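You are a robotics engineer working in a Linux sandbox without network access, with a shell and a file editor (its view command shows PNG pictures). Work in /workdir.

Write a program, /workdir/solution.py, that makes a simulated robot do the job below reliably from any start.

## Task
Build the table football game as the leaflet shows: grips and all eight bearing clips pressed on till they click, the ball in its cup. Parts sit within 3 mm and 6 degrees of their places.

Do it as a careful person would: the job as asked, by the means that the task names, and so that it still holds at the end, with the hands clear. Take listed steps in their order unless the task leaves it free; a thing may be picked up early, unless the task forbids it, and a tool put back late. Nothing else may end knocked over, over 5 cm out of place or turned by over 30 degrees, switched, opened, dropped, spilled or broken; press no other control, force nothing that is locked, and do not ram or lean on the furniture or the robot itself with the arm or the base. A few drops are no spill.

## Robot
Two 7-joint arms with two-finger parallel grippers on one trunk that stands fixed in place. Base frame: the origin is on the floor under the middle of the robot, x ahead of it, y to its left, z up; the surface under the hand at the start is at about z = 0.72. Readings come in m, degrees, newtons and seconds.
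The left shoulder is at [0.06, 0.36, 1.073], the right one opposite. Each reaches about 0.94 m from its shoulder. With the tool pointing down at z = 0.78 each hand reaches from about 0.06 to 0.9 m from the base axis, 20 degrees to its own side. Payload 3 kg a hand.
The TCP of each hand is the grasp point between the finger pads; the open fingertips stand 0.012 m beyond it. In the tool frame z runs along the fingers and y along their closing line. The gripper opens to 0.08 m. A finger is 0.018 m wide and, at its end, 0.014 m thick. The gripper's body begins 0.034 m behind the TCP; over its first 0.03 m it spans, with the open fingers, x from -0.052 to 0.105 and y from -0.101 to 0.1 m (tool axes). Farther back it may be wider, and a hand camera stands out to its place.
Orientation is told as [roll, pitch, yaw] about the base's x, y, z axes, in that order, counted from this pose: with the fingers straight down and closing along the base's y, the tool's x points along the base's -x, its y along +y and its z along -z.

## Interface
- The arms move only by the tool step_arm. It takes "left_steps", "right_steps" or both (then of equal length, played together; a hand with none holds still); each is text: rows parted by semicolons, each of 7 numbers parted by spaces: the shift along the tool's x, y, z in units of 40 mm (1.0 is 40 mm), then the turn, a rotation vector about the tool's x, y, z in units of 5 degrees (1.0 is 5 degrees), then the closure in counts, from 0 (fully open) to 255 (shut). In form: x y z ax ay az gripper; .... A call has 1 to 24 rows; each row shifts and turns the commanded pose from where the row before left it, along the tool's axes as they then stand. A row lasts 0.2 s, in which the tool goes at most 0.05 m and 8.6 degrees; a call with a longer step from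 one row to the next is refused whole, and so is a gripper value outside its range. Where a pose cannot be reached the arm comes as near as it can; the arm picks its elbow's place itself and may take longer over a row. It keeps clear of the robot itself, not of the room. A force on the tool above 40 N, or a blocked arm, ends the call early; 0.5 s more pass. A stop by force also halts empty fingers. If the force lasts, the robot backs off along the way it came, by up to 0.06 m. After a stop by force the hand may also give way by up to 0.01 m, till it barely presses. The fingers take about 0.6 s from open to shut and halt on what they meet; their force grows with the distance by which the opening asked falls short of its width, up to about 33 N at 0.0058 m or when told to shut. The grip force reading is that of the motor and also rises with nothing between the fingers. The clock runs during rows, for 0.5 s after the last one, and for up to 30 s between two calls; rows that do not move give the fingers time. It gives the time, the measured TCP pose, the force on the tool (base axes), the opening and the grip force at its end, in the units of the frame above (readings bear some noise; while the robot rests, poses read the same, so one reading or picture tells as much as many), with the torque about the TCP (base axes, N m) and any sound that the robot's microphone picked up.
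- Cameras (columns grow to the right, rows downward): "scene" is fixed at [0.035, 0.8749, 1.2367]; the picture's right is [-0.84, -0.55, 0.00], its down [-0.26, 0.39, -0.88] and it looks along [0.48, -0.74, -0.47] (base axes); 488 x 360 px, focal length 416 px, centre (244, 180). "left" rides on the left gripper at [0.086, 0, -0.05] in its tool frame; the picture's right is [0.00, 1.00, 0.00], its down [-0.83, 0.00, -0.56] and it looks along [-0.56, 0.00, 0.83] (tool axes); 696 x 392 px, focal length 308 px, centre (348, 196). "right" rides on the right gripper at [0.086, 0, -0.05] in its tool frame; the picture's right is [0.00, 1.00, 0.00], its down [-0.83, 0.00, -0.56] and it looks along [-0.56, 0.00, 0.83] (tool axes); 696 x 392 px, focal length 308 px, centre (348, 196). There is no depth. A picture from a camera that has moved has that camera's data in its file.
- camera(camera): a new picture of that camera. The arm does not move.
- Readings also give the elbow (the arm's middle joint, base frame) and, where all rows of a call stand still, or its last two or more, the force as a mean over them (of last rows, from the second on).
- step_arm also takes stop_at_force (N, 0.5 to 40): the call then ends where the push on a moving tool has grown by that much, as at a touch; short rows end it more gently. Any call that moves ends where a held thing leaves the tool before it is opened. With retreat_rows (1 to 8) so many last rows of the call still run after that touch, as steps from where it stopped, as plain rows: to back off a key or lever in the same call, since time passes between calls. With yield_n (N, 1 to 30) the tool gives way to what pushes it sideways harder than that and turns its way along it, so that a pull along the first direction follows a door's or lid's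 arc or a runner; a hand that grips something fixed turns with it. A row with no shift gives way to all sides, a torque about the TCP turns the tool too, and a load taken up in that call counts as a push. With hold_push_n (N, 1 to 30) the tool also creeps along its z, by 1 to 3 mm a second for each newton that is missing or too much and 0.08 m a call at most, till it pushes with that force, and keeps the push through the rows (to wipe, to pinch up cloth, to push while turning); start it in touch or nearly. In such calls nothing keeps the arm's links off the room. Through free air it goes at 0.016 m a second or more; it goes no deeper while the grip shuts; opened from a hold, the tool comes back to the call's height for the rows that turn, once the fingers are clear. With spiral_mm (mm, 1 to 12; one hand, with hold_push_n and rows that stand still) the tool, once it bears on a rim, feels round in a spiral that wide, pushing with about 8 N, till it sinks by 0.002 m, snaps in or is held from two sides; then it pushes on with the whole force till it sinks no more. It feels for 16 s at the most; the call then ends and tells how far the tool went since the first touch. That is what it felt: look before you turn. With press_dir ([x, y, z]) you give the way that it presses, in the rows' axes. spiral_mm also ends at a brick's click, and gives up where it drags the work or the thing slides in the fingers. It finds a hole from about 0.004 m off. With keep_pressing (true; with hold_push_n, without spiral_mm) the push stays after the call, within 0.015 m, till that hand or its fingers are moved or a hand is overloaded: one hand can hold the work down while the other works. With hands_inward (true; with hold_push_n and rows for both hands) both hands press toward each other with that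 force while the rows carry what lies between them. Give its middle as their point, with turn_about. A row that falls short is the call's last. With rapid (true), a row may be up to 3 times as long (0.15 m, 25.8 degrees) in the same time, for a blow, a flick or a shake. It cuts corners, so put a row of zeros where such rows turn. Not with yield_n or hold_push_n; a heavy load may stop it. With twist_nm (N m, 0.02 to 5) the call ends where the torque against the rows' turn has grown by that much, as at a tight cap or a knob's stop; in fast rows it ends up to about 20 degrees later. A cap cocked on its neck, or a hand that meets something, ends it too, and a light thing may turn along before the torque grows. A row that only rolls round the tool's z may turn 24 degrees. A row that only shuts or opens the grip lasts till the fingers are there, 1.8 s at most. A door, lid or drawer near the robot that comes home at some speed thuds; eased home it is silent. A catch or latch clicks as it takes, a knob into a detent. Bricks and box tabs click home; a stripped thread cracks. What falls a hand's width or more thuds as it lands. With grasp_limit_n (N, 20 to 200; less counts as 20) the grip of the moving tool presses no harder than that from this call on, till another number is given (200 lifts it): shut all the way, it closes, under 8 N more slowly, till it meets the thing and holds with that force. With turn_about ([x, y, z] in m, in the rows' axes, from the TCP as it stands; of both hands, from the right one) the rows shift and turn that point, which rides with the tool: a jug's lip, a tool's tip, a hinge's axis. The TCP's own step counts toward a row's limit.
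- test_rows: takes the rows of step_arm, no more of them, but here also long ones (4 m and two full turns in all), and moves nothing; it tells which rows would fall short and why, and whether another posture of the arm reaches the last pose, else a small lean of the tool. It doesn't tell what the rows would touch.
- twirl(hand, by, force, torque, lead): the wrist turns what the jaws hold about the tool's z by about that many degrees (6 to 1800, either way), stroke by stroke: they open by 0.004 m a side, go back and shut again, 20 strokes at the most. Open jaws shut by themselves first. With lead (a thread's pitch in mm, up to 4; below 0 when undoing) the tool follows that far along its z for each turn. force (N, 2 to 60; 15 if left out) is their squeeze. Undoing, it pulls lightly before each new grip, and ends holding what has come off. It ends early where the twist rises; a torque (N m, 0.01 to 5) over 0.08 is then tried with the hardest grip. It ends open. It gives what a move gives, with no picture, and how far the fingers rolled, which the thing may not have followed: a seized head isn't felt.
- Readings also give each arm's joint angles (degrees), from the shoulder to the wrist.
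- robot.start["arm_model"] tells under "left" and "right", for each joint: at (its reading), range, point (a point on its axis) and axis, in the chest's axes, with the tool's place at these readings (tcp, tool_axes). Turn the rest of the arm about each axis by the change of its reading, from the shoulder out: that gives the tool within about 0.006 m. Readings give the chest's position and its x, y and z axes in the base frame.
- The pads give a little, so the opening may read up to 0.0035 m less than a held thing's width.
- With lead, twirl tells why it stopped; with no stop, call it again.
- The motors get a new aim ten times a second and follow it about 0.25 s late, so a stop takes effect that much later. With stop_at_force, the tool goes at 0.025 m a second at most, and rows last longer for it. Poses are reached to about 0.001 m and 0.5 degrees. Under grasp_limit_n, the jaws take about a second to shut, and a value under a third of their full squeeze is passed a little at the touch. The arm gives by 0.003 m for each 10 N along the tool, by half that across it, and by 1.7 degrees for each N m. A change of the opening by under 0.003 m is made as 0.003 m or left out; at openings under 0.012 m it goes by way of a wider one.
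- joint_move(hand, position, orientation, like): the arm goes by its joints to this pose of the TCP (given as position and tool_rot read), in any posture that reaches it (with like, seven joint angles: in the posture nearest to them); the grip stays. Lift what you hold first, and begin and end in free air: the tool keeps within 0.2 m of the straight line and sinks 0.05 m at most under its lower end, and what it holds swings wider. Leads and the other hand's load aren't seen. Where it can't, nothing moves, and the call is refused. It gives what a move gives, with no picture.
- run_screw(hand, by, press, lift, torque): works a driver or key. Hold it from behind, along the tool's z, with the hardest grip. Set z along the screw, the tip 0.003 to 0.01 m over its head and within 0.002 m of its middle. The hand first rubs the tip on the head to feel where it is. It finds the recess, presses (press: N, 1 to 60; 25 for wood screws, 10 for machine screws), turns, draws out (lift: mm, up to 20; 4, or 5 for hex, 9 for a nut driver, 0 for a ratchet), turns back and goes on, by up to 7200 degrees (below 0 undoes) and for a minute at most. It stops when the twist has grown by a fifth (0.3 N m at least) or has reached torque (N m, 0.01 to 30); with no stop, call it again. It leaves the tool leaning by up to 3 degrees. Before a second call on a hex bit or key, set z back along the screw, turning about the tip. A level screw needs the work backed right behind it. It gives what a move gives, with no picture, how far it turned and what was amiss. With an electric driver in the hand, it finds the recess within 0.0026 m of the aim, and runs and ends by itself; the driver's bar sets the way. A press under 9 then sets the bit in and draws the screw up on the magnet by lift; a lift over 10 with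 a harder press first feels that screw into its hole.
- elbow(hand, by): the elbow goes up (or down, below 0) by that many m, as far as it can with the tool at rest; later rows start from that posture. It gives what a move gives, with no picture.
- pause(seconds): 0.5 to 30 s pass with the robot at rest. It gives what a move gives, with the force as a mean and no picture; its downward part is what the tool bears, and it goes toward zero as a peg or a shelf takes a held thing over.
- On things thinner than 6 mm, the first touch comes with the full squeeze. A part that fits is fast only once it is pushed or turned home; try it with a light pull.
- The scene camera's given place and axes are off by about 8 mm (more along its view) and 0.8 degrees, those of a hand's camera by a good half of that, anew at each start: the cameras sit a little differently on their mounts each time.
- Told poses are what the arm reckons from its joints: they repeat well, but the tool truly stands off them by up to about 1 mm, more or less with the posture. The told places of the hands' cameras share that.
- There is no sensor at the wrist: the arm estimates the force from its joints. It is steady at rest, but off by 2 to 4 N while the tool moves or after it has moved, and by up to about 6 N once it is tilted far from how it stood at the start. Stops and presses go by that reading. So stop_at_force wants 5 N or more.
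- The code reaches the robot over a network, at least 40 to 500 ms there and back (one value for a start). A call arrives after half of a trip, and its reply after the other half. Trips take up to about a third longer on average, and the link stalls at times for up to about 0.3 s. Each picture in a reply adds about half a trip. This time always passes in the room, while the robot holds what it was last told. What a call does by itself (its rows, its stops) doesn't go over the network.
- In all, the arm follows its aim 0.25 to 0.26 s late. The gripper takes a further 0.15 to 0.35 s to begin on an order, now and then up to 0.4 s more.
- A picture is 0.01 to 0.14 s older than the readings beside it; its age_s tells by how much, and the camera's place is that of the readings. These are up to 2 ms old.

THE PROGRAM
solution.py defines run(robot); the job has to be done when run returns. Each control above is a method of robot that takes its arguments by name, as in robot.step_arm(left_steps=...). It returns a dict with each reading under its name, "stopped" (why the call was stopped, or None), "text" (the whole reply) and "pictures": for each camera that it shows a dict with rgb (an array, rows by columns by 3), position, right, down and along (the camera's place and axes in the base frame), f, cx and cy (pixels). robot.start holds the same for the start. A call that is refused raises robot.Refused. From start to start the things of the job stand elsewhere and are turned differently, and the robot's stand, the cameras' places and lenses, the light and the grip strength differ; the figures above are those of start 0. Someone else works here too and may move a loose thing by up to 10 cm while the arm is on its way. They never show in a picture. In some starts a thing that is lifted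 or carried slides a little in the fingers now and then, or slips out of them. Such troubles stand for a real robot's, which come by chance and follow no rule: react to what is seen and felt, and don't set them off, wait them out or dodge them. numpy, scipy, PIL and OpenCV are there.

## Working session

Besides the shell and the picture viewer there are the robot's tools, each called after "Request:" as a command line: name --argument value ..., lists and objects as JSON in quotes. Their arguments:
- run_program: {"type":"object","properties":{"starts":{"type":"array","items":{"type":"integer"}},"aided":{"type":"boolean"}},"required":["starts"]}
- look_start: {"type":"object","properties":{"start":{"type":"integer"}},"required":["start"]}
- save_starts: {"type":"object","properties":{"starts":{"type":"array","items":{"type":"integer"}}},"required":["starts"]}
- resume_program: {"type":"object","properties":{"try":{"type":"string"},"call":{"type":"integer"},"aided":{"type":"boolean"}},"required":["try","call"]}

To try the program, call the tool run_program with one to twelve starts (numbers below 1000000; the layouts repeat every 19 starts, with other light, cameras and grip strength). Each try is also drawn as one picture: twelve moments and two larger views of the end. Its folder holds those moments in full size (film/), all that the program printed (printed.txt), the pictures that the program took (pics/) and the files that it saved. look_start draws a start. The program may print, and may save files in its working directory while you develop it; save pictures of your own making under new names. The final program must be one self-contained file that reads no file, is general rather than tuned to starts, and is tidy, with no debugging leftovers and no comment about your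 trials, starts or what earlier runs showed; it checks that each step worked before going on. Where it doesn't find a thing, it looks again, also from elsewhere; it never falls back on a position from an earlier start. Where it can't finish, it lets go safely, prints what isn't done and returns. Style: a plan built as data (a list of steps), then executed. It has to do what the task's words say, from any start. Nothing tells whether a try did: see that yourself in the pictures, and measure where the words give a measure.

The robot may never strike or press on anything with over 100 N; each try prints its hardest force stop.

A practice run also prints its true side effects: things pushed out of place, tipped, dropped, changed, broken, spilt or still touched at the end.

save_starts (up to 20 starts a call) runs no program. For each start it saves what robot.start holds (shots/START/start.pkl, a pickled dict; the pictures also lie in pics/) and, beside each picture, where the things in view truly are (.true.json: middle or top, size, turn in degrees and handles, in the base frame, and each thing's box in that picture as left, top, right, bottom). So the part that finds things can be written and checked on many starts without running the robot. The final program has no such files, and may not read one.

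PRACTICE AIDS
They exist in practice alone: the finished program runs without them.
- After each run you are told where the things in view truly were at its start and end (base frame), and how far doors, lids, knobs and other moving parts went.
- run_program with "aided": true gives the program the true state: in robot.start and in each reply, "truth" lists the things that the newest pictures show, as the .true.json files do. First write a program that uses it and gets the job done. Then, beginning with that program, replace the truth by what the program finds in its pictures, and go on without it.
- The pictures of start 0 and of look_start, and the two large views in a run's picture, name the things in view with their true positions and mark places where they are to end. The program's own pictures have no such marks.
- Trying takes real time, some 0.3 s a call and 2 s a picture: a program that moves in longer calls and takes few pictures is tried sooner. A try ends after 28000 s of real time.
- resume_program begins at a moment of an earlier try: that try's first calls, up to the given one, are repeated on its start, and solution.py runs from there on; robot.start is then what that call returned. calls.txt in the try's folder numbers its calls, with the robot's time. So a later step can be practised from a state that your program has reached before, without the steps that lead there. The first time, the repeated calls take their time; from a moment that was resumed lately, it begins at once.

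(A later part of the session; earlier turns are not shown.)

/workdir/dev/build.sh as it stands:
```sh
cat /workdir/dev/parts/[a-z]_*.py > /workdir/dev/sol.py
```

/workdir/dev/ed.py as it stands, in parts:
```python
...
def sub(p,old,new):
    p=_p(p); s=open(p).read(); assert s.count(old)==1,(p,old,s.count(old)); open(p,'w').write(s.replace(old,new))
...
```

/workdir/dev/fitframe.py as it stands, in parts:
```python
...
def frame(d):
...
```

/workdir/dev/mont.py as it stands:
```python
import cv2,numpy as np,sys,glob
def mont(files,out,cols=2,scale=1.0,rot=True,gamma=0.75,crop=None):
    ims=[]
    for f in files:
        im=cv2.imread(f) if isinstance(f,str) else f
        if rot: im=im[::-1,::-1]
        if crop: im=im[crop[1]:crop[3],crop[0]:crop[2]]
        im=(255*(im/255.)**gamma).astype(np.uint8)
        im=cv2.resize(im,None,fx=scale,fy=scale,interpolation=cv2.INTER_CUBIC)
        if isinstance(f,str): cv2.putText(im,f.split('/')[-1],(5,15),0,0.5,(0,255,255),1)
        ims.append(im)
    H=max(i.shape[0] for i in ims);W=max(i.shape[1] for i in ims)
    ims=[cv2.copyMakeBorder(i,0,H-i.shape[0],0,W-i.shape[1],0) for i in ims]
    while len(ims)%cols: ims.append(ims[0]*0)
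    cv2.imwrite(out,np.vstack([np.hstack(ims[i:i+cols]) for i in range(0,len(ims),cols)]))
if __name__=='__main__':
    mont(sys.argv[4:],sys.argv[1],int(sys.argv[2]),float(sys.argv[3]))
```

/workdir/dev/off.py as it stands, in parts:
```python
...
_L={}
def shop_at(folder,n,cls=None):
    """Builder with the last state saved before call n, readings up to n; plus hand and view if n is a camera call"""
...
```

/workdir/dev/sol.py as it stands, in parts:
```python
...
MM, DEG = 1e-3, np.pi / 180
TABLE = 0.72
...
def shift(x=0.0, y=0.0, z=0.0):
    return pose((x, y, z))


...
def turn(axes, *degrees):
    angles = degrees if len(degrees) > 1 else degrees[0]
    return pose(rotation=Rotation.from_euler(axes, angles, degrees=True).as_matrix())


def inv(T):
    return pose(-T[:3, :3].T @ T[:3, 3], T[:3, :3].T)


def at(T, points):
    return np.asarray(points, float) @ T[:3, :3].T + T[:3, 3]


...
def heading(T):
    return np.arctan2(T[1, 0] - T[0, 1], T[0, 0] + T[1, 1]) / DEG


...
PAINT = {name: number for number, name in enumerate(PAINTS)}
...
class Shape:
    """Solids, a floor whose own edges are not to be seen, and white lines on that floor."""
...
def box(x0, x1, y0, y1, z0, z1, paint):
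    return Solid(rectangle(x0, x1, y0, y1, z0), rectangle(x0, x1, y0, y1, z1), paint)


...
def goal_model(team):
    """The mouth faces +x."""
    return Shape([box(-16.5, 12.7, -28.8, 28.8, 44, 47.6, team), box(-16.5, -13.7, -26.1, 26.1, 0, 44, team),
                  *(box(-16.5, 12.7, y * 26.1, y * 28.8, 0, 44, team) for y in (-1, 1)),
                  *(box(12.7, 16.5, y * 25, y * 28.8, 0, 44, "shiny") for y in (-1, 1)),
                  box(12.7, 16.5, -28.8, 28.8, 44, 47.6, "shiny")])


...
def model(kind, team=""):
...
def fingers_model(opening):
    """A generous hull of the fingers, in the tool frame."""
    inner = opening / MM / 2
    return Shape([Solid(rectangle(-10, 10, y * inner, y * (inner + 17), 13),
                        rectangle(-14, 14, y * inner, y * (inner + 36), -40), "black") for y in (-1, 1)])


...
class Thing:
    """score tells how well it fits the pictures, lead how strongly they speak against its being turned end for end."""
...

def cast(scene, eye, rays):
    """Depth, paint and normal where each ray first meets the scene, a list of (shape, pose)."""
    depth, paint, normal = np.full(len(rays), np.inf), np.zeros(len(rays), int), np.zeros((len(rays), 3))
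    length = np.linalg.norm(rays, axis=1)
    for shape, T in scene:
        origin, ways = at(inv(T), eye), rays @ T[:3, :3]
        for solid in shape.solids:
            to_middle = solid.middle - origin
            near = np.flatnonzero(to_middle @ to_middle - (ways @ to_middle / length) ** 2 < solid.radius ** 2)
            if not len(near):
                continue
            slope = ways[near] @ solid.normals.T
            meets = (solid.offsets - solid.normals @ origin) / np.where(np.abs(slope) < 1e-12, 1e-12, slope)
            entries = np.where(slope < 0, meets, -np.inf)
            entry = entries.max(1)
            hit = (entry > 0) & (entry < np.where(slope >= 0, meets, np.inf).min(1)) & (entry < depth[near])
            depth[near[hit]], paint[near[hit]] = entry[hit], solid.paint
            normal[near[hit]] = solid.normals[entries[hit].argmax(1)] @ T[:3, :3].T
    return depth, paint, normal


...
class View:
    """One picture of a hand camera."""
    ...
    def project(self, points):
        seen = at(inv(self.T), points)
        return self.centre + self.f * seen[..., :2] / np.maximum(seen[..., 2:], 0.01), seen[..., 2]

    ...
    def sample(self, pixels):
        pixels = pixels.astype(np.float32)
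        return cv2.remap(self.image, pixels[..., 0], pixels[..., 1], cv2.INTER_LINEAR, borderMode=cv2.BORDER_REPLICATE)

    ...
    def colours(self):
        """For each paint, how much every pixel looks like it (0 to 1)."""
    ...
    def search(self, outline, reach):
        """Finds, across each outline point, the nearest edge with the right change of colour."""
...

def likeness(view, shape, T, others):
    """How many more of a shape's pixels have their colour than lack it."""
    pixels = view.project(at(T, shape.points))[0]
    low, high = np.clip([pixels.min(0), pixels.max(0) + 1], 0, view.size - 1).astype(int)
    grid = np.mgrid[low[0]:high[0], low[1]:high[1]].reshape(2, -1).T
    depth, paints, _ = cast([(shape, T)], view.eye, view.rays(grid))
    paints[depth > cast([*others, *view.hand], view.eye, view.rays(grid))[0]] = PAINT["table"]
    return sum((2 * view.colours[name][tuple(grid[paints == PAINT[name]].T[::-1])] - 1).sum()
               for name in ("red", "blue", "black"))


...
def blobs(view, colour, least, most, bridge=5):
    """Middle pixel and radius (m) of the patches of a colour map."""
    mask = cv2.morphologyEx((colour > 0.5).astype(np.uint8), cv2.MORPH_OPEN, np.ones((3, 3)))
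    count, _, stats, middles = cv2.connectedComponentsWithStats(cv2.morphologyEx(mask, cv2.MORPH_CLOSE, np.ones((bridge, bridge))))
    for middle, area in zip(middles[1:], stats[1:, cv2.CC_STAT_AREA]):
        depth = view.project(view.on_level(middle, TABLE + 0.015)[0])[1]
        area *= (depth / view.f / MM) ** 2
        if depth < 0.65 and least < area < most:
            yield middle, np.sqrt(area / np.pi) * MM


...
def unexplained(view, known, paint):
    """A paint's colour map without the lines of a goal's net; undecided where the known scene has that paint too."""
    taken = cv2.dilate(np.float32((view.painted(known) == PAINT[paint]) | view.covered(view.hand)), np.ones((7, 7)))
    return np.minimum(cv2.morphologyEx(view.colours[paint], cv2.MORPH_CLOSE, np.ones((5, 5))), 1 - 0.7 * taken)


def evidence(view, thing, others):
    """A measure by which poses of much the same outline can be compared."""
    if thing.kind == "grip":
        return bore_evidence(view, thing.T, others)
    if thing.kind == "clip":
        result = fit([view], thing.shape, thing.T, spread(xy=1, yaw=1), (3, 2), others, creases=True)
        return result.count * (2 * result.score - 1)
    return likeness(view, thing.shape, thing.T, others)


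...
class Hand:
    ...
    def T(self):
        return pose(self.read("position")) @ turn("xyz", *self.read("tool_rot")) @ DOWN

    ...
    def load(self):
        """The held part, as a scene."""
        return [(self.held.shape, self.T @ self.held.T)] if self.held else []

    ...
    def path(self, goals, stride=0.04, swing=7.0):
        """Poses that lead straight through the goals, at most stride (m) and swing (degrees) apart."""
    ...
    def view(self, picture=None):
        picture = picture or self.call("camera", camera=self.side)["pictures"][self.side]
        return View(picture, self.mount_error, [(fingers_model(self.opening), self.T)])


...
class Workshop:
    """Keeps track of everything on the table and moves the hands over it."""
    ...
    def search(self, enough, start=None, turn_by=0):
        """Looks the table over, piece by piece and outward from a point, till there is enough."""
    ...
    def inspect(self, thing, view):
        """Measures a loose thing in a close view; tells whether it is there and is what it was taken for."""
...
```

View /workdir/tmp/m.png

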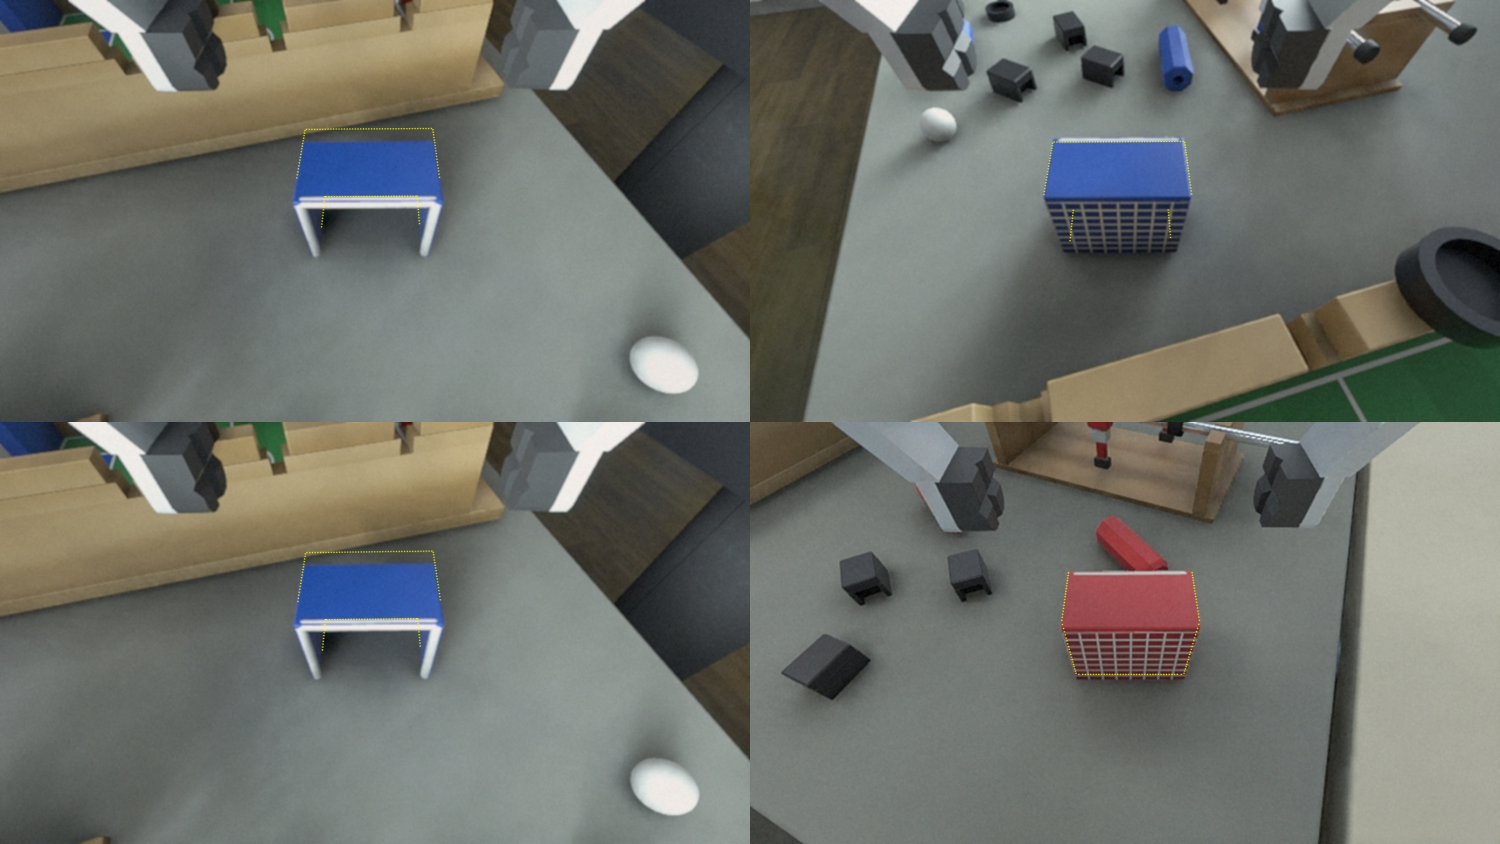

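```bash
cd /workdir; export OMP_NUM_THREADS=1 OPENBLAS_NUM_THREADS=1; cat dev/harness.py | head -60; sed -n 1,60p dev/parts/b_models.py; sed -n 150,209p dev/parts/b_models.py
```

```text
"""dev only: records calls and replies; replays a recording up to a call for resume_program"""
import pickle,time,os,json,numpy as np,cv2
KNOWN={'stopped','text','t','pictures','truth'}
class Rec:
    def __init__(s,robot):
        s.robot=robot; s.start=robot.start; s.Refused=robot.Refused; s.n=0; s.log=[]; s.f=open('trace.txt','w'); s.keep(('start',{},robot.start))
    def keep(s,e):
        name,a,r=e
        if isinstance(r,dict):
            r=dict(r); r['pictures']={k:dict(p,rgb=cv2.imencode('.png',p['rgb'])[1]) for k,p in (r.get('pictures') or {}).items() if k!='scene' or name!='start'}
        with open('rec.pkl','ab') as f: pickle.dump((name,a,r),f)
    def note(s,*a):
        print(*a,file=s.f,flush=True)
    def __getattr__(s,name):
        def call(**a):
            s.n+=1
            try: r=getattr(s.robot,name)(**a)
            except s.Refused as e:
                s.keep((name,a,str(e))); s.note(s.n,name,'REFUSED',e); raise
            s.keep((name,a,r))
            if name!='camera':
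                sides=[h for h in('left','right') if h+'_steps' in a or a.get('hand')==h] or ['left','right']
                opt={k:v for k,v in a.items() if not k.endswith('steps') and k not in('hand','position','orientation','like')}
                s.note(s.n,name,opt or '','t%.1f'%r['t'],*[f"{h[0]} p{np.round(np.array(r[h+'_position'])*1000,1).tolist()} r{r[h+'_tool_rot']} F{r[h+'_contact_force']} w{r[h+'_grip_width']*1000:.1f}" for h in sides],r.get('stopped') or '',*[f'{k}={v}' for k,v in r.items() if k not in KNOWN and not k.startswith(('left','right','chest'))])
            else: s.note(s.n,'camera',a['camera'])
            return r
        return call
def load(folder):
    out=[]
    with open(folder+'/rec.pkl','rb') as f:
        while True:
            try: name,a,r=pickle.load(f)
            except EOFError: return out
            out.append((name,a,r))
def unpack(r):
    return dict(r,pictures={k:dict(p,rgb=cv2.imdecode(p['rgb'],1)) for k,p in r['pictures'].items()})
class End(BaseException): pass
class Replay:
    """feeds the recorded replies up to call `upto`, then goes live (or raises End)"""
    def __init__(s,folder,upto=None,live=None):
        s.log=load(folder); s.n=0; s.upto=len(s.log)-1 if upto is None else upto; s.live=live; s.start=unpack(s.log[0][2])
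        s.Refused=live.Refused if live else type('Refused',(Exception,),{})
    def __getattr__(s,name):
        def call(**a):
            s.n+=1
            if s.n>s.upto:
                if s.live is None: raise End()
                return getattr(s.live,name)(**a)
            nm,b,r=s.log[s.n]
            if nm!=name: print('REPLAY DIVERGED at',s.n,nm,name); raise End()
            if isinstance(r,str): raise s.Refused(r)
            return unpack(r)
        return call
def attach(sol,rec):
    import off
    def log(*a): rec.note('   #',*[np.round(x,4 if np.abs(x).max()<1.2 else 2).tolist() if isinstance(x,np.ndarray) else (round(x,4) if isinstance(x,float) else x) for x in a])
    def show(view,things,name): cv2.imwrite(f'v{rec.count():03d}_{name}.jpg',off.draw(view,things,scale=2,creases=False)[::-1,::-1])
    sol.log,sol.show=log,show
class Quiet:
    pass
# ---------------------------------------------------------------- solid models

# The edges of what is "shiny" (steel, goal posts) are not used for fitting.
PAINTS = {"table": (125, 130, 128), "wood": (185, 150, 100), "green": (35, 105, 45), "red": (170, 35, 42),
          "blue": (40, 72, 160), "black": (40, 40, 43), "white": (215, 215, 212), "shiny": (170, 172, 176)}
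PAINT = {name: number for number, name in enumerate(PAINTS)}
RGB = np.array(list(PAINTS.values()), float)


class Solid:
    """The convex body between two like polygons."""

    def __init__(self, first, second, paint):
        a, b = np.array(first, float) * MM, np.array(second, float) * MM
        a_next, b_next, n = np.roll(a, -1, 0), np.roll(b, -1, 0), len(a)
        self.paint = PAINT[paint]
        self.points = np.vstack([a, b])
        self.middle = self.points.mean(0)
        self.radius = np.linalg.norm(self.points - self.middle, axis=1).max()
        lids = [np.cross(p[1] - p[0], p[2] - p[0]) for p in (a, b)]
        normals, on_face = np.vstack([np.cross(a_next - a, b - a), *lids]), np.vstack([a, a[0], b[0]])
        outward = np.sign(((on_face - self.middle) * normals).sum(1))
        self.normals = normals * (outward / np.linalg.norm(normals, axis=1))[:, None]
        self.offsets = (self.normals * on_face).sum(1)
        self.edges = np.vstack([np.stack(ends, 1) for ends in ((a, a_next), (b, b_next), (a, b))])
        k = np.arange(n)
        self.edge_faces = np.c_[np.tile(k, 3), np.r_[np.full(n, n), np.full(n, n + 1), (k - 1) % n]]


class Shape:
    """Solids, a floor whose own edges are not to be seen, and white lines on that floor."""

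    def __init__(self, solids, floor=(), lines=(), middle=None):
        lines = np.array(lines, float).reshape(-1, 2, 3) * MM
        aside = np.cross([0, 0, 1], np.diff(lines, axis=1))
        aside *= 1.1 * MM / np.linalg.norm(aside, axis=2, keepdims=True)
        borders = np.vstack([lines + aside, (lines - aside)[:, ::-1]])
        self.solids = [*solids, *floor]
        self.points = np.vstack([s.points for s in solids])
        self.middle = (self.points.min(0) + self.points.max(0)) / 2 if middle is None else middle
        self.edges = np.vstack([s.edges for s in solids] + [borders])
        self.edge_normals = np.vstack([s.normals[s.edge_faces] for s in solids]
                                      + [np.tile([0, 0, 1.0], (len(borders), 2, 1))])
        self.is_line = np.arange(len(self.edges)) >= len(self.edges) - len(borders)

    def resting(self, R, place, level=TABLE):
        """The pose at which it is turned by R, has its middle over a place and its lowest point on a level."""
        x, y, _ = at(R, self.middle)
        return shift(place[0] - x, place[1] - y, level - at(R, self.points)[:, 2].min()) @ R


def rectangle(x0, x1, y0, y1, z):
    return [(x0, y0, z), (x1, y0, z), (x1, y1, z), (x0, y1, z)]


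def box(x0, x1, y0, y1, z0, z1, paint):
    return Solid(rectangle(x0, x1, y0, y1, z0), rectangle(x0, x1, y0, y1, z1), paint)


def drum(axis, start, end, radius, paint, centre=(0, 0), sides=16, end_radius=None):
@cache
def model(kind, team=""):
    if kind in MEN:
        return rod_model(MEN[kind], team)
    if kind == "ring":
        return Shape([drum(2, 0, 8.4, 12.4, "black", sides=20)])
    if team:
        return {"goal": goal_model, "grip": grip_model}[kind](team)
    return {"frame": frame_model, "rack": rack_model, "clip": clip_model, "ball": ball_model,
            "leaflet": leaflet_model}[kind]()


def fingers_model(opening):
    """A generous hull of the fingers, in the tool frame."""
    inner = opening / MM / 2
    return Shape([Solid(rectangle(-10, 10, y * inner, y * (inner + 17), 13),
                        rectangle(-14, 14, y * inner, y * (inner + 36), -40), "black") for y in (-1, 1)])


@dataclass(eq=False)
class Thing:
    """score tells how well it fits the pictures, lead how strongly they speak against its being turned end for end."""
    kind: str
    team: str
    T: np.ndarray
    score: float = 0.0
    lead: float = 0.0

    @property
    def name(self):
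        return self.kind, self.team

    @property
    def shape(self):
        return model(self.kind, self.team)

    @property
    def middle(self):
        return at(self.T, self.shape.middle)

    @property
    def rest(self):
        """The index in RESTS of the side that it lies on."""
        return int(np.argmax([rest[2, :3] @ self.T[2, :3] for rest in RESTS]))

    @property
    def upright(self):
        """Whether it lies the way up in which it is built in."""
        return self.T[2, 2] > 0.8

    def flat(self):
        """Its pose if it lay flat on the table."""
        rest = RESTS[self.rest]
        return self.shape.resting(turn("z", heading(self.T @ inv(rest))) @ rest, self.middle)


def scene_of(things):
    return [(thing.shape, thing.T) for thing in things]
```

```bash
cd /workdir; export OMP_NUM_THREADS=1 OPENBLAS_NUM_THREADS=1; python - <<'E'
import sys; sys.path.insert(0,'dev')
from off import *
ims=[]
for f,n in [('025_start109',159),('025_start109',173),('025_start106',208),('025_start106',291)]:
    shop,hand,v=shop_at(f,n)
    if n==159: print([t for t in shop.readings['truth'] if isinstance(t,dict) and 'goal' in t['name']])
    im=v.image[100:260,260:440,::-1].astype(np.uint8)
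    ims.append(cv2.resize(im,None,fx=4,fy=4,interpolation=cv2.INTER_CUBIC))
cv2.imwrite('tmp/m.png',np.vstack([np.hstack(ims[:2]),np.hstack(ims[2:])]))
E
```

```text
[{'name': 'red goal', 'centre': [0.454, -0.08, 0.757], 'size': [0.058, 0.033, 0.048], 'yaw': 90.0, 'tilt': 0, 'foot_top_z': [0.733, 0.781]}, {'name': 'blue goal', 'centre': [0.549, 0.093, 0.744], 'size': [0.058, 0.033, 0.048], 'yaw': 164.0, 'tilt': 0, 'foot_top_z': [0.72, 0.768]}]
```

View /workdir/tmp/m.png

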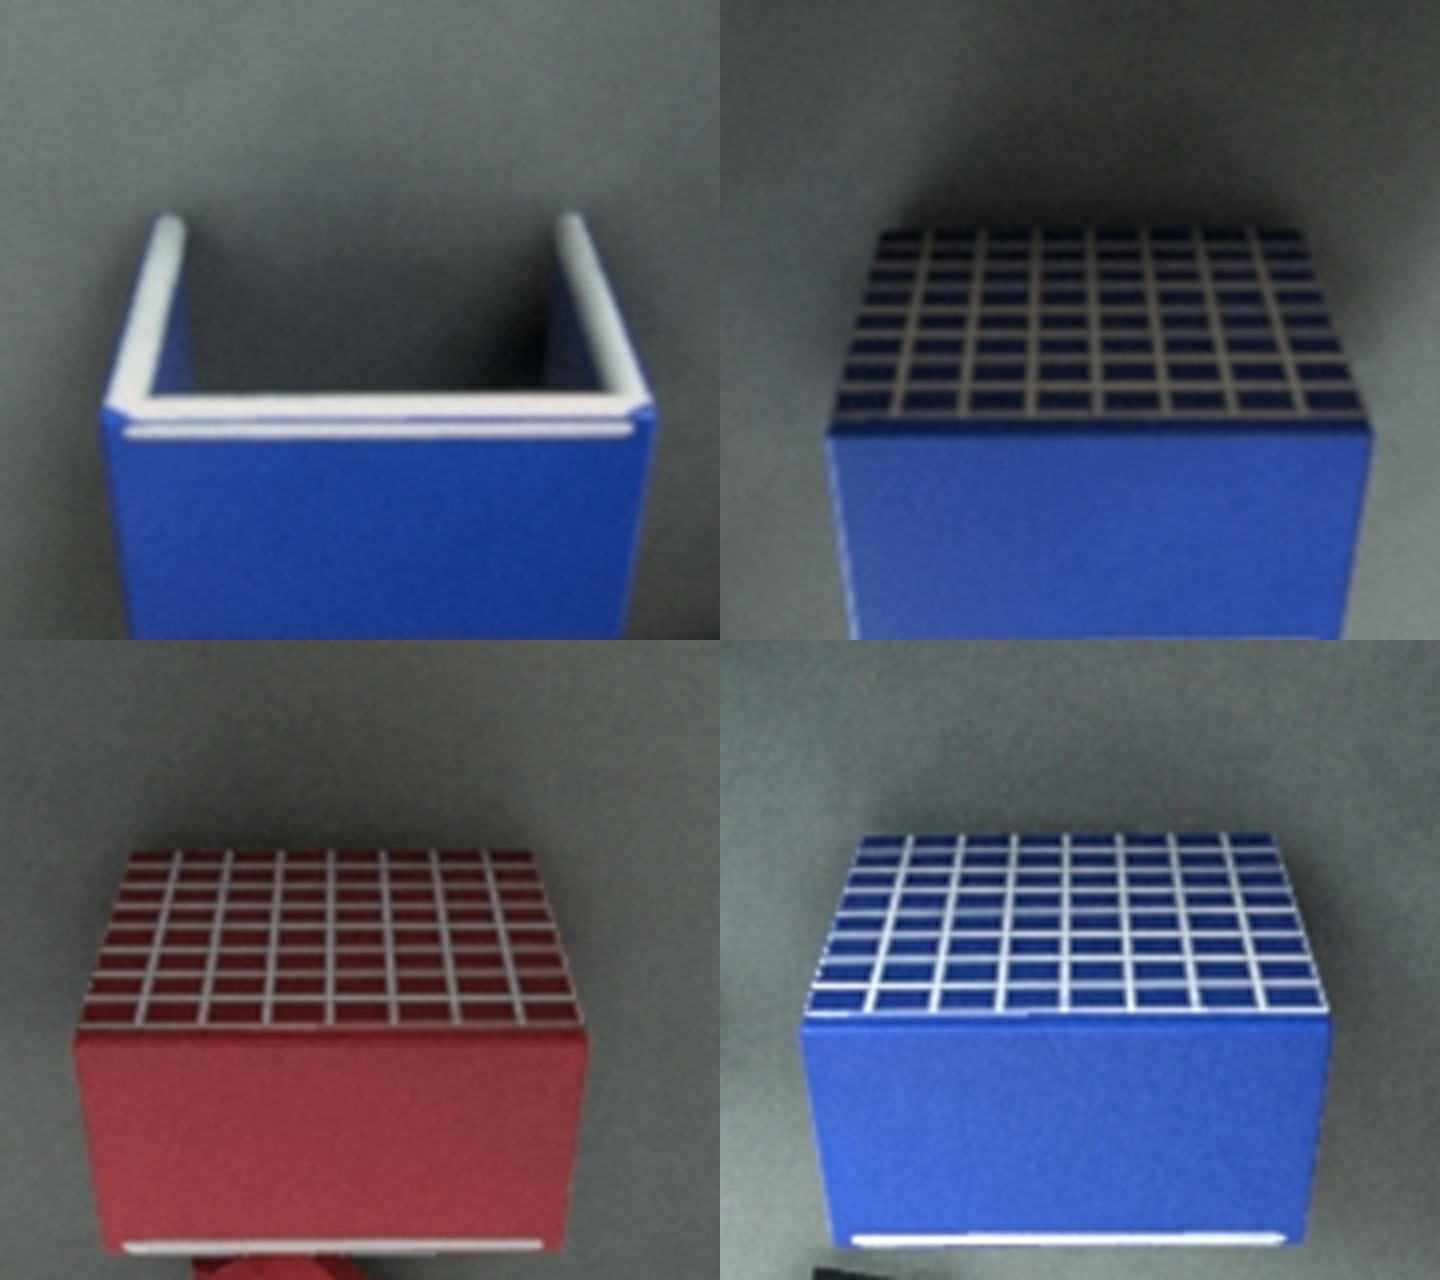

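```bash
cd /workdir; export OMP_NUM_THREADS=1 OPENBLAS_NUM_THREADS=1; ls runs | cut -c1-3 | sort | uniq -c | tail -8 | tr '\n' ' '; cat > dev/mk_goalset.py <<'E'
from off import *
import off,os,re,copy
out=[]
for path in sorted(glob.glob('/workdir/runs/02[15]_start*')):
    f=os.path.basename(path)
    for jpg in sorted(glob.glob(path+'/v*_goal.jpg')):
        n=int(re.search(r'v(\d+)_',jpg).group(1))
        try: shop,hand,v=shop_at(f,n)
        except Exception as e: print(f,n,e); continue
        if v is None: continue
        tr=[t for t in shop.readings.get('truth') or [] if isinstance(t,dict) and 'goal' in t['name'] and t['tilt']==0 and t['foot_top_z'][0]<0.722]
        tr=[t for t in tr if np.linalg.norm(v.project(np.array(t['centre']))[0]-v.centre)<150]
        if not tr: continue
        t=min(tr,key=lambda t:np.linalg.norm(v.project(np.array(t['centre']))[0]-v.centre))
        th=[x for x in shop.things if x.name==('goal',t['name'].split()[0])]
        if not th or np.linalg.norm(th[0].middle-t['centre'])>0.01: continue
        th=th[0]
        if sum(o['f']==f and o['team']==th.team for o in out)>=3: continue
        out.append(dict(f=f,n=n,team=th.team,T=th.T,lead=th.lead,truth=t,pic=dict(rgb=v.image.astype(np.uint8),f=v.f,cx=v.centre[0]+.5,cy=v.centre[1]+.5,position=v.T[:3,3],right=v.T[:3,0],down=v.T[:3,1],along=v.T[:3,2]),
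                        hand=(hand.opening,hand.T),things=[(x.kind,x.team,x.T) for x in shop.things if x is not th]+[('frame','',shop.frame.T)]))
    off._L.clear()
pickle.dump(out,open('/workdir/tmp/goalset.pkl','wb')); print(len(out))
E
cd dev; time python mk_goalset.py
```

```text
      1 018       1 019       4 020      12 021      12 022       2 023       2 024      12 025 51
real	0m4.848s
user	0m3.072s
sys	0m1.175s
```

```bash
cd /workdir; export OMP_NUM_THREADS=1 OPENBLAS_NUM_THREADS=1; cat > dev/t_goal.py <<'E'
from off import *
S=pickle.load(open('/workdir/tmp/goalset.pkl','rb'))
rng=np.random.default_rng(0)
def case(c):
    v=View(c['pic'],np.eye(4),[(fingers_model(c['hand'][0]),c['hand'][1])])
    shop=Workshop.__new__(Workshop); shop.things=[Thing(*x) for x in c['things']]; shop.frame=None
    t=c['truth']; h=heading(c['T']); yaw=h+((t['yaw']+90-h+90)%180-90)
    return v,shop,shift(*t['centre'][:2],TABLE)@turn('z',yaw)
if __name__=='__main__':
  E=[]
  for c in S:
    v,shop,Tt=case(c); row=[]
    for k in range(5):
        T0=c['T'] if k==0 else Tt@shift(*rng.normal(0,2.5*MM,2))@turn('z',rng.normal(0,3)+180*(k==4))
        th=Thing('goal',c['team'],T0,1,0); shop.things.append(th)
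        ok=shop.inspect(th,v); shop.things.remove(th)
        d=inv(Tt)@th.T; row.append((d[0,3]*1000,d[1,3]*1000,abs(heading(d)),th.score,th.lead))
    row=np.array(row); E.append(row)
    eye=at(inv(Tt),v.eye)
    bad=(np.abs(row[:,:2]).max()>1.6) or row[:,2].max()>3 or row[:,3].min()<0.62
    if bad or len(sys.argv)>1: print(c['f'],c['n'],c['team'],'eye',np.round(eye*1000),'x',np.round(row[:,0],1),'yaw',np.round(row[:,2]),'s',np.round(row[:,3],2),'lead',np.round(row[:,4].min()),round(c['lead']))
  E=np.vstack(E); good=E[:,2]<90
  print('n',len(E),'flipped',(~good).sum(),'x>1.6',(np.abs(E[good,0])>1.6).sum(),'mean/sd x',E[good,0].mean().round(2),E[good,0].std().round(2),'sd y',E[good,1].std().round(2),'score<.55',(E[:,3]<.55).sum(),'mean',E[:,3].mean().round(2),'min lead',E[good,4].min().round())
E
cd dev; time python t_goal.py | cut -c1-190
```

```text
021_start10 201 blue eye [ 74.   2. 153.] x [ -0.8  -0.8  -0.8  -0.8 -12.6] yaw [  1.   1.   1.   1. 179.] s [0.81 0.81 0.81 0.81 0.43] lead 0.0 6422
021_start12 223 red eye [-98.  -2. 155.] x [-0.1  6.6 -0.1 -0.1 -0.1] yaw [0. 0. 0. 0. 0.] s [0.88 0.53 0.88 0.88 0.88] lead 2417.0 5562
021_start12 253 blue eye [ 83.   2. 160.] x [  1.2   1.2   1.2   1.2 -11.8] yaw [  1.   1.   1.   1. 180.] s [0.84 0.84 0.84 0.84 0.41] lead 0.0 6572
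021_start14 98 red eye [-96.  -8. 161.] x [3.9 3.9 1.  1.  0.9] yaw [0. 0. 0. 0. 0.] s [0.75 0.75 0.88 0.88 0.88] lead 2098.0 1959
021_start15 131 red eye [ 74.  -2. 155.] x [  0.5   0.5   0.5   0.5 -10.5] yaw [  0.   0.   0.   0. 180.] s [0.8  0.8  0.8  0.8  0.35] lead 0.0 1773
021_start16 195 blue eye [-102.    2.  162.] x [-0.7  2.4 -0.7 -0.7 -0.7] yaw [0. 0. 0. 0. 0.] s [0.95 0.81 0.95 0.95 0.95] lead 2996.0 12319
021_start5 98 red eye [-103.    6.  163.] x [0.  3.5 0.  0.  0. ] yaw [0. 1. 0. 0. 0.] s [0.78 0.7  0.78 0.78 0.78] lead 777.0 4383
021_start5 122 blue eye [ 81.  -0. 161.] x [  1.3   1.3   1.3   1.3 -12.1] yaw [  0.   0.   0.   0. 180.] s [0.84 0.84 0.84 0.84 0.4 ] lead 0.0 353
021_start6 146 red eye [-97.   2. 162.] x [0.3 0.3 6.6 0.3 0.3] yaw [0. 0. 0. 0. 0.] s [0.89 0.89 0.64 0.89 0.89] lead 1580.0 1635
021_start7 190 red eye [-97.  -0. 162.] x [ 0.5  0.5 10.4  0.5  0.5] yaw [0. 0. 0. 0. 0.] s [0.88 0.88 0.54 0.88 0.88] lead 1494.0 11901
021_start8 125 red eye [-95.   2. 159.] x [-0.2 -0.2 -0.2  6.6 -0.2] yaw [ 0.  0.  0. 17.  0.] s [0.94 0.94 0.94 0.36 0.94] lead 1471.0 5473
021_start9 81 red eye [-99.   6. 156.] x [0.8 0.8 0.8 7.6 0.8] yaw [0. 0. 0. 0. 0.] s [0.87 0.87 0.87 0.6  0.87] lead 835.0 5054
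025_start100 108 red eye [-94.  -3. 153.] x [0.4 0.4 3.7 0.4 0.4] yaw [0. 0. 1. 0. 0.] s [0.84 0.84 0.74 0.84 0.84] lead 1932.0 5622
025_start102 163 blue eye [ 82.  -2. 158.] x [  0.3   0.3   0.3   0.3 -13.6] yaw [  1.   1.   1.   1. 179.] s [0.81 0.81 0.81 0.81 0.39] lead 0.0 7003
025_start103 201 red eye [ 86.   4. 142.] x [-1.7 -1.7 -1.7 -1.7 -1.7] yaw [2. 2. 2. 2. 2.] s [0.51 0.51 0.51 0.51 0.51] lead 8728.0 1337
025_start103 221 red eye [ 87.   0. 143.] x [-2.1 -2.1 -2.1 -2.1 -2.1] yaw [2. 2. 2. 2. 2.] s [0.51 0.51 0.51 0.51 0.51] lead 8517.0 1337
025_start103 253 red eye [ 86.   4. 143.] x [-1.6 -1.6 -1.6 -1.6 -0.8] yaw [  2.   2.   2.   2. 163.] s [0.51 0.51 0.51 0.51 0.37] lead 0.0 1337
025_start103 323 blue eye [-72.  -1. 188.] x [-1.5 -1.5 -1.5  3.  -1.5] yaw [0. 0. 0. 0. 0.] s [0.76 0.76 0.76 0.6  0.76] lead 287.0 24501
025_start104 81 red eye [-91.  -2. 156.] x [0.6 6.6 0.6 0.6 0.6] yaw [0. 0. 0. 0. 0.] s [0.92 0.63 0.92 0.92 0.92] lead 1081.0 5606
025_start104 102 blue eye [ 88.  -3. 126.] x [2.1 2.1 2.1 2.1 2.1] yaw [0. 0. 0. 0. 0.] s [0.61 0.61 0.61 0.61 0.61] lead 11491.0 1183
025_start105 163 blue eye [ 75.  -4. 165.] x [ 0.6  0.6  0.6  0.6 13. ] yaw [ 0.  0.  0.  0. 90.] s [0.86 0.86 0.86 0.86 0.47] lead 110.0 2578
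025_start106 208 red eye [-95.   1. 160.] x [3.7 3.7 3.7 3.7 0.4] yaw [0. 0. 0. 0. 0.] s [0.76 0.76 0.76 0.76 0.8 ] lead 914.0 735
025_start106 291 blue eye [-91.   1. 157.] x [4.7 1.7 4.7 1.7 1.7] yaw [0. 0. 0. 0. 0.] s [0.84 0.85 0.84 0.85 0.85] lead 1996.0 4439
025_start109 134 red eye [ 76.   3. 152.] x [ -0.   -0.   -0.   -0.  -11.6] yaw [  2.   2.   2.   2. 180.] s [0.71 0.71 0.71 0.71 0.38] lead 0.0 3488
025_start109 159 blue eye [-90.  -2. 152.] x [ 7.7 -0.4 -0.4  7.7 -0.4] yaw [180. 180. 180. 180. 180.] s [0.5  0.85 0.85 0.5  0.85] lead 1777.0 692
025_start109 173 blue eye [ 92.   4. 152.] x [3.1 3.1 3.1 3.1 3.1] yaw [0. 0. 0. 0. 0.] s [0.74 0.74 0.74 0.74 0.74] lead 2218.0 692
025_start109 177 blue eye [-90.  -2. 152.] x [ 7.7 -0.2  7.7  7.7 -0.2] yaw [180. 180. 180. 180. 180.] s [0.51 0.87 0.51 0.51 0.87] lead 1805.0 692
025_start110 156 blue eye [ 82.  -3. 156.] x [  0.8   0.8   0.8   0.8 -12.1] yaw [  1.   1.   1.   1. 179.] s [0.8  0.8  0.8  0.8  0.39] lead 0.0 2521
025_start111 202 blue eye [-97.  -3. 158.] x [-0.2 -0.2  6.3 -0.2 -0.2] yaw [1. 1. 0. 1. 1.] s [0.86 0.86 0.64 0.86 0.87] lead 2347.0 11561
n 255 flipped 19 x>1.6 46 mean/sd x 0.63 1.69 sd y 0.74 score<.55 31 mean 0.8 min lead 5.0
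real	1m14.252s
user	1m14.038s
sys	0m0.216s
```

```bash
cd /workdir/dev; export OMP_NUM_THREADS=1 OPENBLAS_NUM_THREADS=1; python - <<'E'
from t_goal import *
rows=[];rows2=[]
for c in S:
    v,shop,Tt=case(c)
    if c['f']=='025_start109' and c['team']=='blue': Tt=Tt@turn('z',180)
    xs=np.arange(-24,24.01,0.125); ys=np.linspace(-15,15,9)
    P=np.array([[(x,y,47.6) for x in xs] for y in ys])*MM
    im=v.sample(v.project(at(Tt,P))[0]).mean(0,keepdims=True)
    (rows if at(inv(Tt),v.eye)[0]>0 else rows2).append(np.repeat(im,12,0))
m=np.vstack(rows+[rows[0]*0]+rows2)[:,:,::-1].astype(np.uint8)
m=cv2.resize(m,None,fx=3,fy=1,interpolation=cv2.INTER_NEAREST)
for x in range(-20,21,5): cv2.line(m,(int((x+24)*24),0),(int((x+24)*24),8),(0,255,255)); cv2.putText(m,str(x),(int((x+24)*24)+2,10),0,.4,(0,255,255))
cv2.imwrite('../tmp/m.png',m); print(len(rows),len(rows2))
E
```

```text
20 31
```

View /workdir/tmp/m.png

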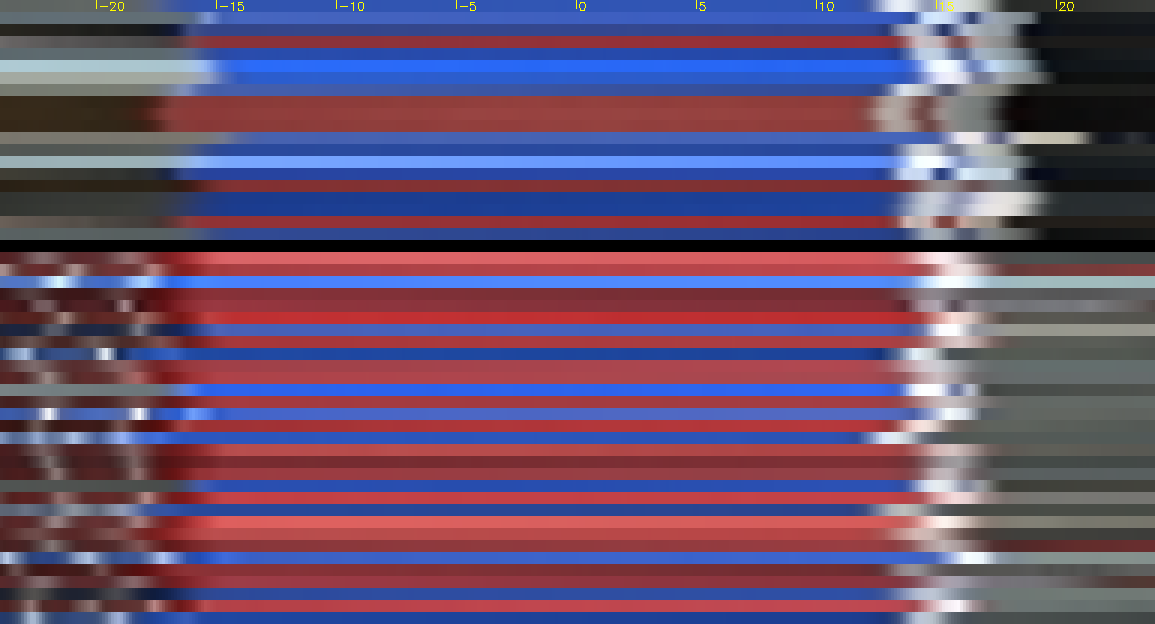

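```bash
cd /workdir/dev; export OMP_NUM_THREADS=1 OPENBLAS_NUM_THREADS=1; cp -r parts parts_v025; cat ed.py; python - <<'E'
from ed import *
sub('b','''    return Shape([box(-16.5, 12.7, -28.8, 28.8, 44, 47.6, team), box(-16.5, -13.7, -26.1, 26.1, 0, 44, team),''','''    return Shape([box(-16.5, 13.8, -28.8, 28.8, 44, 47.6, team), box(-16.5, -13.7, -26.1, 26.1, 0, 44, team),''')
sub('b','''                  box(12.7, 16.5, -28.8, 28.8, 44, 47.6, "shiny")])''','''                  box(13.8, 15.8, -26, 26, 44, 47.6, "white"), box(15.8, 16.5, -28.8, 28.8, 44, 47.6, "shiny")])''')
E
sed -i "s/    return v,shop,shift/    if c['f']=='025_start109' and c['team']=='blue': yaw+=180\n    return v,shop,shift/" t_goal.py; sed -i "s/T0=c\['T'\] if k==0/T0=Tt if k==0/" t_goal.py
sh build.sh; grep -n "len(shape.solids)" sol.py; time python t_goal.py | cut -c1-190
```

```text
P='/workdir/dev/parts/'
import glob
def _p(p): return glob.glob(P+p+'_*.py')[0] if len(p)==1 else p
def sub(p,old,new):
    p=_p(p); s=open(p).read(); assert s.count(old)==1,(p,old,s.count(old)); open(p,'w').write(s.replace(old,new))
def cut(p,start,end,new):
    p=_p(p); s=open(p).read(); a=s.index(start); b=s.index(end,a) if end else len(s); open(p,'w').write(s[:a]+new+s[b:])
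542:        if len(shape.solids) < 8:
021_start8 152 blue eye [-69.   2. 191.] x [-1.6 -1.6 -1.6 -1.6 -1.6] yaw [0. 0. 0. 0. 0.] s [0.91 0.91 0.91 0.91 0.91] lead 1084.0 9176
025_start103 201 red eye [ 86.   4. 142.] x [-1.4 -1.4 -1.4 -1.4 -1.4] yaw [1. 1. 1. 1. 1.] s [0.72 0.72 0.72 0.72 0.72] lead 8126.0 1337
025_start104 102 blue eye [ 88.  -3. 126.] x [1.7 1.7 1.7 1.7 1.7] yaw [1. 1. 1. 1. 1.] s [0.78 0.78 0.78 0.78 0.78] lead 9541.0 1183
025_start106 291 blue eye [-91.   1. 157.] x [1.6 1.6 1.6 1.6 1.6] yaw [0. 0. 0. 0. 0.] s [0.93 0.93 0.93 0.93 0.93] lead 1602.0 4439
025_start107 374 red eye [-95.   3. 155.] x [-0.8 -0.8 -0.8 -0.8 -0.8] yaw [0. 0. 0. 0. 0.] s [0.92 0.92 0.92 0.92 0.58] lead 2489.0 5130
025_start109 173 blue eye [-92.  -4. 152.] x [-4.6 -4.6 -4.6 -4.6 -4.6] yaw [180. 180. 180. 180. 180.] s [0.63 0.63 0.64 0.63 0.64] lead 2539.0 692
025_start110 156 blue eye [ 82.  -3. 156.] x [0.3 0.3 0.3 0.3 0.3] yaw [1. 1. 1. 1. 1.] s [0.9 0.9 0.9 0.9 0.9] lead 5448.0 2521
n 255 flipped 5 x>1.6 15 mean/sd x 0.07 0.76 sd y 0.92 score<.55 0 mean 0.9 min lead 124.0
real	1m8.671s
user	1m8.575s
sys	0m0.100s
```

```bash
cd /workdir/dev; export OMP_NUM_THREADS=1 OPENBLAS_NUM_THREADS=1; python - <<'E'
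from t_goal import *
print({k:len(model(*k).solids) for k in [('goal','red'),('rack',''),('keeper','red'),('striker','red'),('clip',''),('frame',''),('ball',''),('leaflet','')]})
ims=[]
for c in S:
    v,shop,Tt=case(c)
    if at(inv(Tt),v.eye)[0]>0: continue
    P=np.array([[(-16.5,y,z) for y in np.linspace(-25,25,40)] for z in np.linspace(3,42,40)])*MM
    px=np.float32(v.project(at(Tt,P))[0])
    m=v.colours[c['team']]
    r=[cv2.remap(x,px,None,cv2.INTER_LINEAR).mean() for x in (m,cv2.morphologyEx(m,cv2.MORPH_CLOSE,np.ones((5,5))),cv2.morphologyEx(m,cv2.MORPH_CLOSE,np.ones((7,7))))]
    print(c['f'][-8:],c['n'],c['team'],np.round(r,2),end=' | ')
E
```

```text
{('goal', 'red'): 8, ('rack', ''): 9, ('keeper', 'red'): 10, ('striker', 'red'): 16, ('clip', ''): 5, ('frame', ''): 37, ('ball', ''): 8, ('leaflet', ''): 31}
_start10 177 red [0.52 0.91 1.  ] | _start11 157 red [0.61 1.   1.  ] | _start11 181 blue [0.56 0.99 1.  ] | _start12 223 red [0.65 0.99 1.  ] | _start13 221 red [0.78 1.   1.  ] | _start14 98 red [0.63 1.   1.  ] | _start14 716 blue [0.59 1.   1.  ] | _start16 171 red [0.53 0.8  0.92] | _start16 195 blue [0.76 1.   1.  ] | 1_start5 98 red [0.51 0.84 0.98] | 1_start6 146 red [0.56 0.99 1.  ] | 1_start6 170 blue [1. 1. 1.] | 1_start7 190 red [0.58 0.93 1.  ] | 1_start7 214 blue [0.71 1.   1.  ] | 1_start8 125 red [0.61 0.85 0.85] | 1_start8 152 blue [0.72 0.93 1.  ] | 1_start9 81 red [0.5  0.92 1.  ] | start100 108 red [0.6 1.  1. ] | start101 127 red [0.66 1.   1.  ] | start101 151 blue [1. 1. 1.] | start102 127 red [0.66 1.   1.  ] | start103 323 blue [0.55 0.71 0.87] | start104 81 red [0.52 0.97 1.  ] | start105 139 red [0.5  0.85 0.99] | start106 208 red [0.49 0.95 1.  ] | start106 291 blue [0.59 0.98 0.98] | start107 374 red [0.77 1.   1.  ] | start108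 291 red [0.53 0.96 1.  ] | start109 173 blue [0.22 0.41 0.7 ] | start111 169 red [0.7  0.99 1.  ] | start111 202 blue [0.66 1.   1.  ] | 
```

```bash
cd /workdir/dev; export OMP_NUM_THREADS=1 OPENBLAS_NUM_THREADS=1; python - <<'E'
from ed import *
sub('b','''box(13.8, 15.8, -26, 26, 44, 47.6, "white"), box(15.8, 16.5, -28.8, 28.8, 44, 47.6, "shiny")])''','''box(13.8, 16.3, -26, 26, 44, 47.6, "white")])''')
sub('c','''def likeness(view, shape, T, others):
    """How many more of a shape's pixels have their colour than lack it."""''','''def likeness(view, shape, T, others, bridge=1):
    """How many more of a shape's pixels have their colour than lack it; gaps narrower than bridge do not count."""''')
sub('c','''    return sum((2 * view.colours[name][tuple(grid[paints == PAINT[name]].T[::-1])] - 1).sum()
               for name in ("red", "blue", "black"))''','''    return sum((2 * closed(view.colours[name], bridge)[tuple(grid[paints == PAINT[name]].T[::-1])] - 1).sum()
               for name in ("red", "blue", "black"))''')
sub('c','''def cast(scene''','''def closed(image, width):
    return cv2.morphologyEx(image, cv2.MORPH_CLOSE, np.ones((width, width)))


def cast(scene''')
sub('d','cv2.morphologyEx(mask, cv2.MORPH_CLOSE, np.ones((bridge, bridge)))','closed(mask, bridge)')
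sub('d','cv2.morphologyEx(view.colours[paint], cv2.MORPH_CLOSE, np.ones((5, 5)))','closed(view.colours[paint], 5)')
sub('d','''    return likeness(view, thing.shape, thing.T, others)
''','''    net_line = 2 * MM * view.f / np.linalg.norm(view.eye - thing.middle)
    return likeness(view, thing.shape, thing.T, others, 1 + 2 * int(net_line) * (thing.kind == "goal"))
''')
E
sh build.sh; time python t_goal.py | cut -c1-190
```

```text
025_start103 201 red eye [ 86.   4. 142.] x [-1.4 -1.4 -1.4 -1.4 -1.4] yaw [1. 1. 1. 1. 1.] s [0.76 0.76 0.76 0.76 0.76] lead 8083.0 1337
025_start103 221 red eye [ 87.   0. 143.] x [-1.6 -1.6 -1.6 -1.6 -5.1] yaw [  1.   1.   1.   1. 179.] s [0.75 0.75 0.75 0.75 0.39] lead 0.0 1337
025_start103 253 red eye [ 86.   4. 143.] x [-1.3 -1.3 -1.3 -1.3 -4.8] yaw [  1.   1.   1.   1. 179.] s [0.75 0.75 0.75 0.75 0.38] lead 0.0 1337
025_start104 102 blue eye [ 88.  -3. 126.] x [1.7 1.7 1.7 1.7 1.7] yaw [1. 1. 1. 1. 1.] s [0.81 0.81 0.81 0.81 0.81] lead 8566.0 1183
025_start106 291 blue eye [-91.   1. 157.] x [1.7 1.7 1.7 1.7 1.6] yaw [0. 0. 0. 0. 0.] s [0.92 0.92 0.92 0.92 0.92] lead 5032.0 4439
025_start107 374 red eye [-95.   3. 155.] x [-0.8 -0.8 -0.8 -0.8 -0.8] yaw [0. 0. 0. 0. 0.] s [0.9  0.9  0.9  0.9  0.58] lead 4325.0 5130
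025_start110 156 blue eye [ 82.  -3. 156.] x [0.3 0.3 0.3 0.3 0.3] yaw [1. 1. 1. 1. 1.] s [0.91 0.91 0.91 0.91 0.91] lead 5371.0 2521
n 255 flipped 2 x>1.6 10 mean/sd x 0.09 0.75 sd y 0.9 score<.55 2 mean 0.9 min lead 87.0
real	1m4.622s
user	1m4.508s
sys	0m0.116s
```

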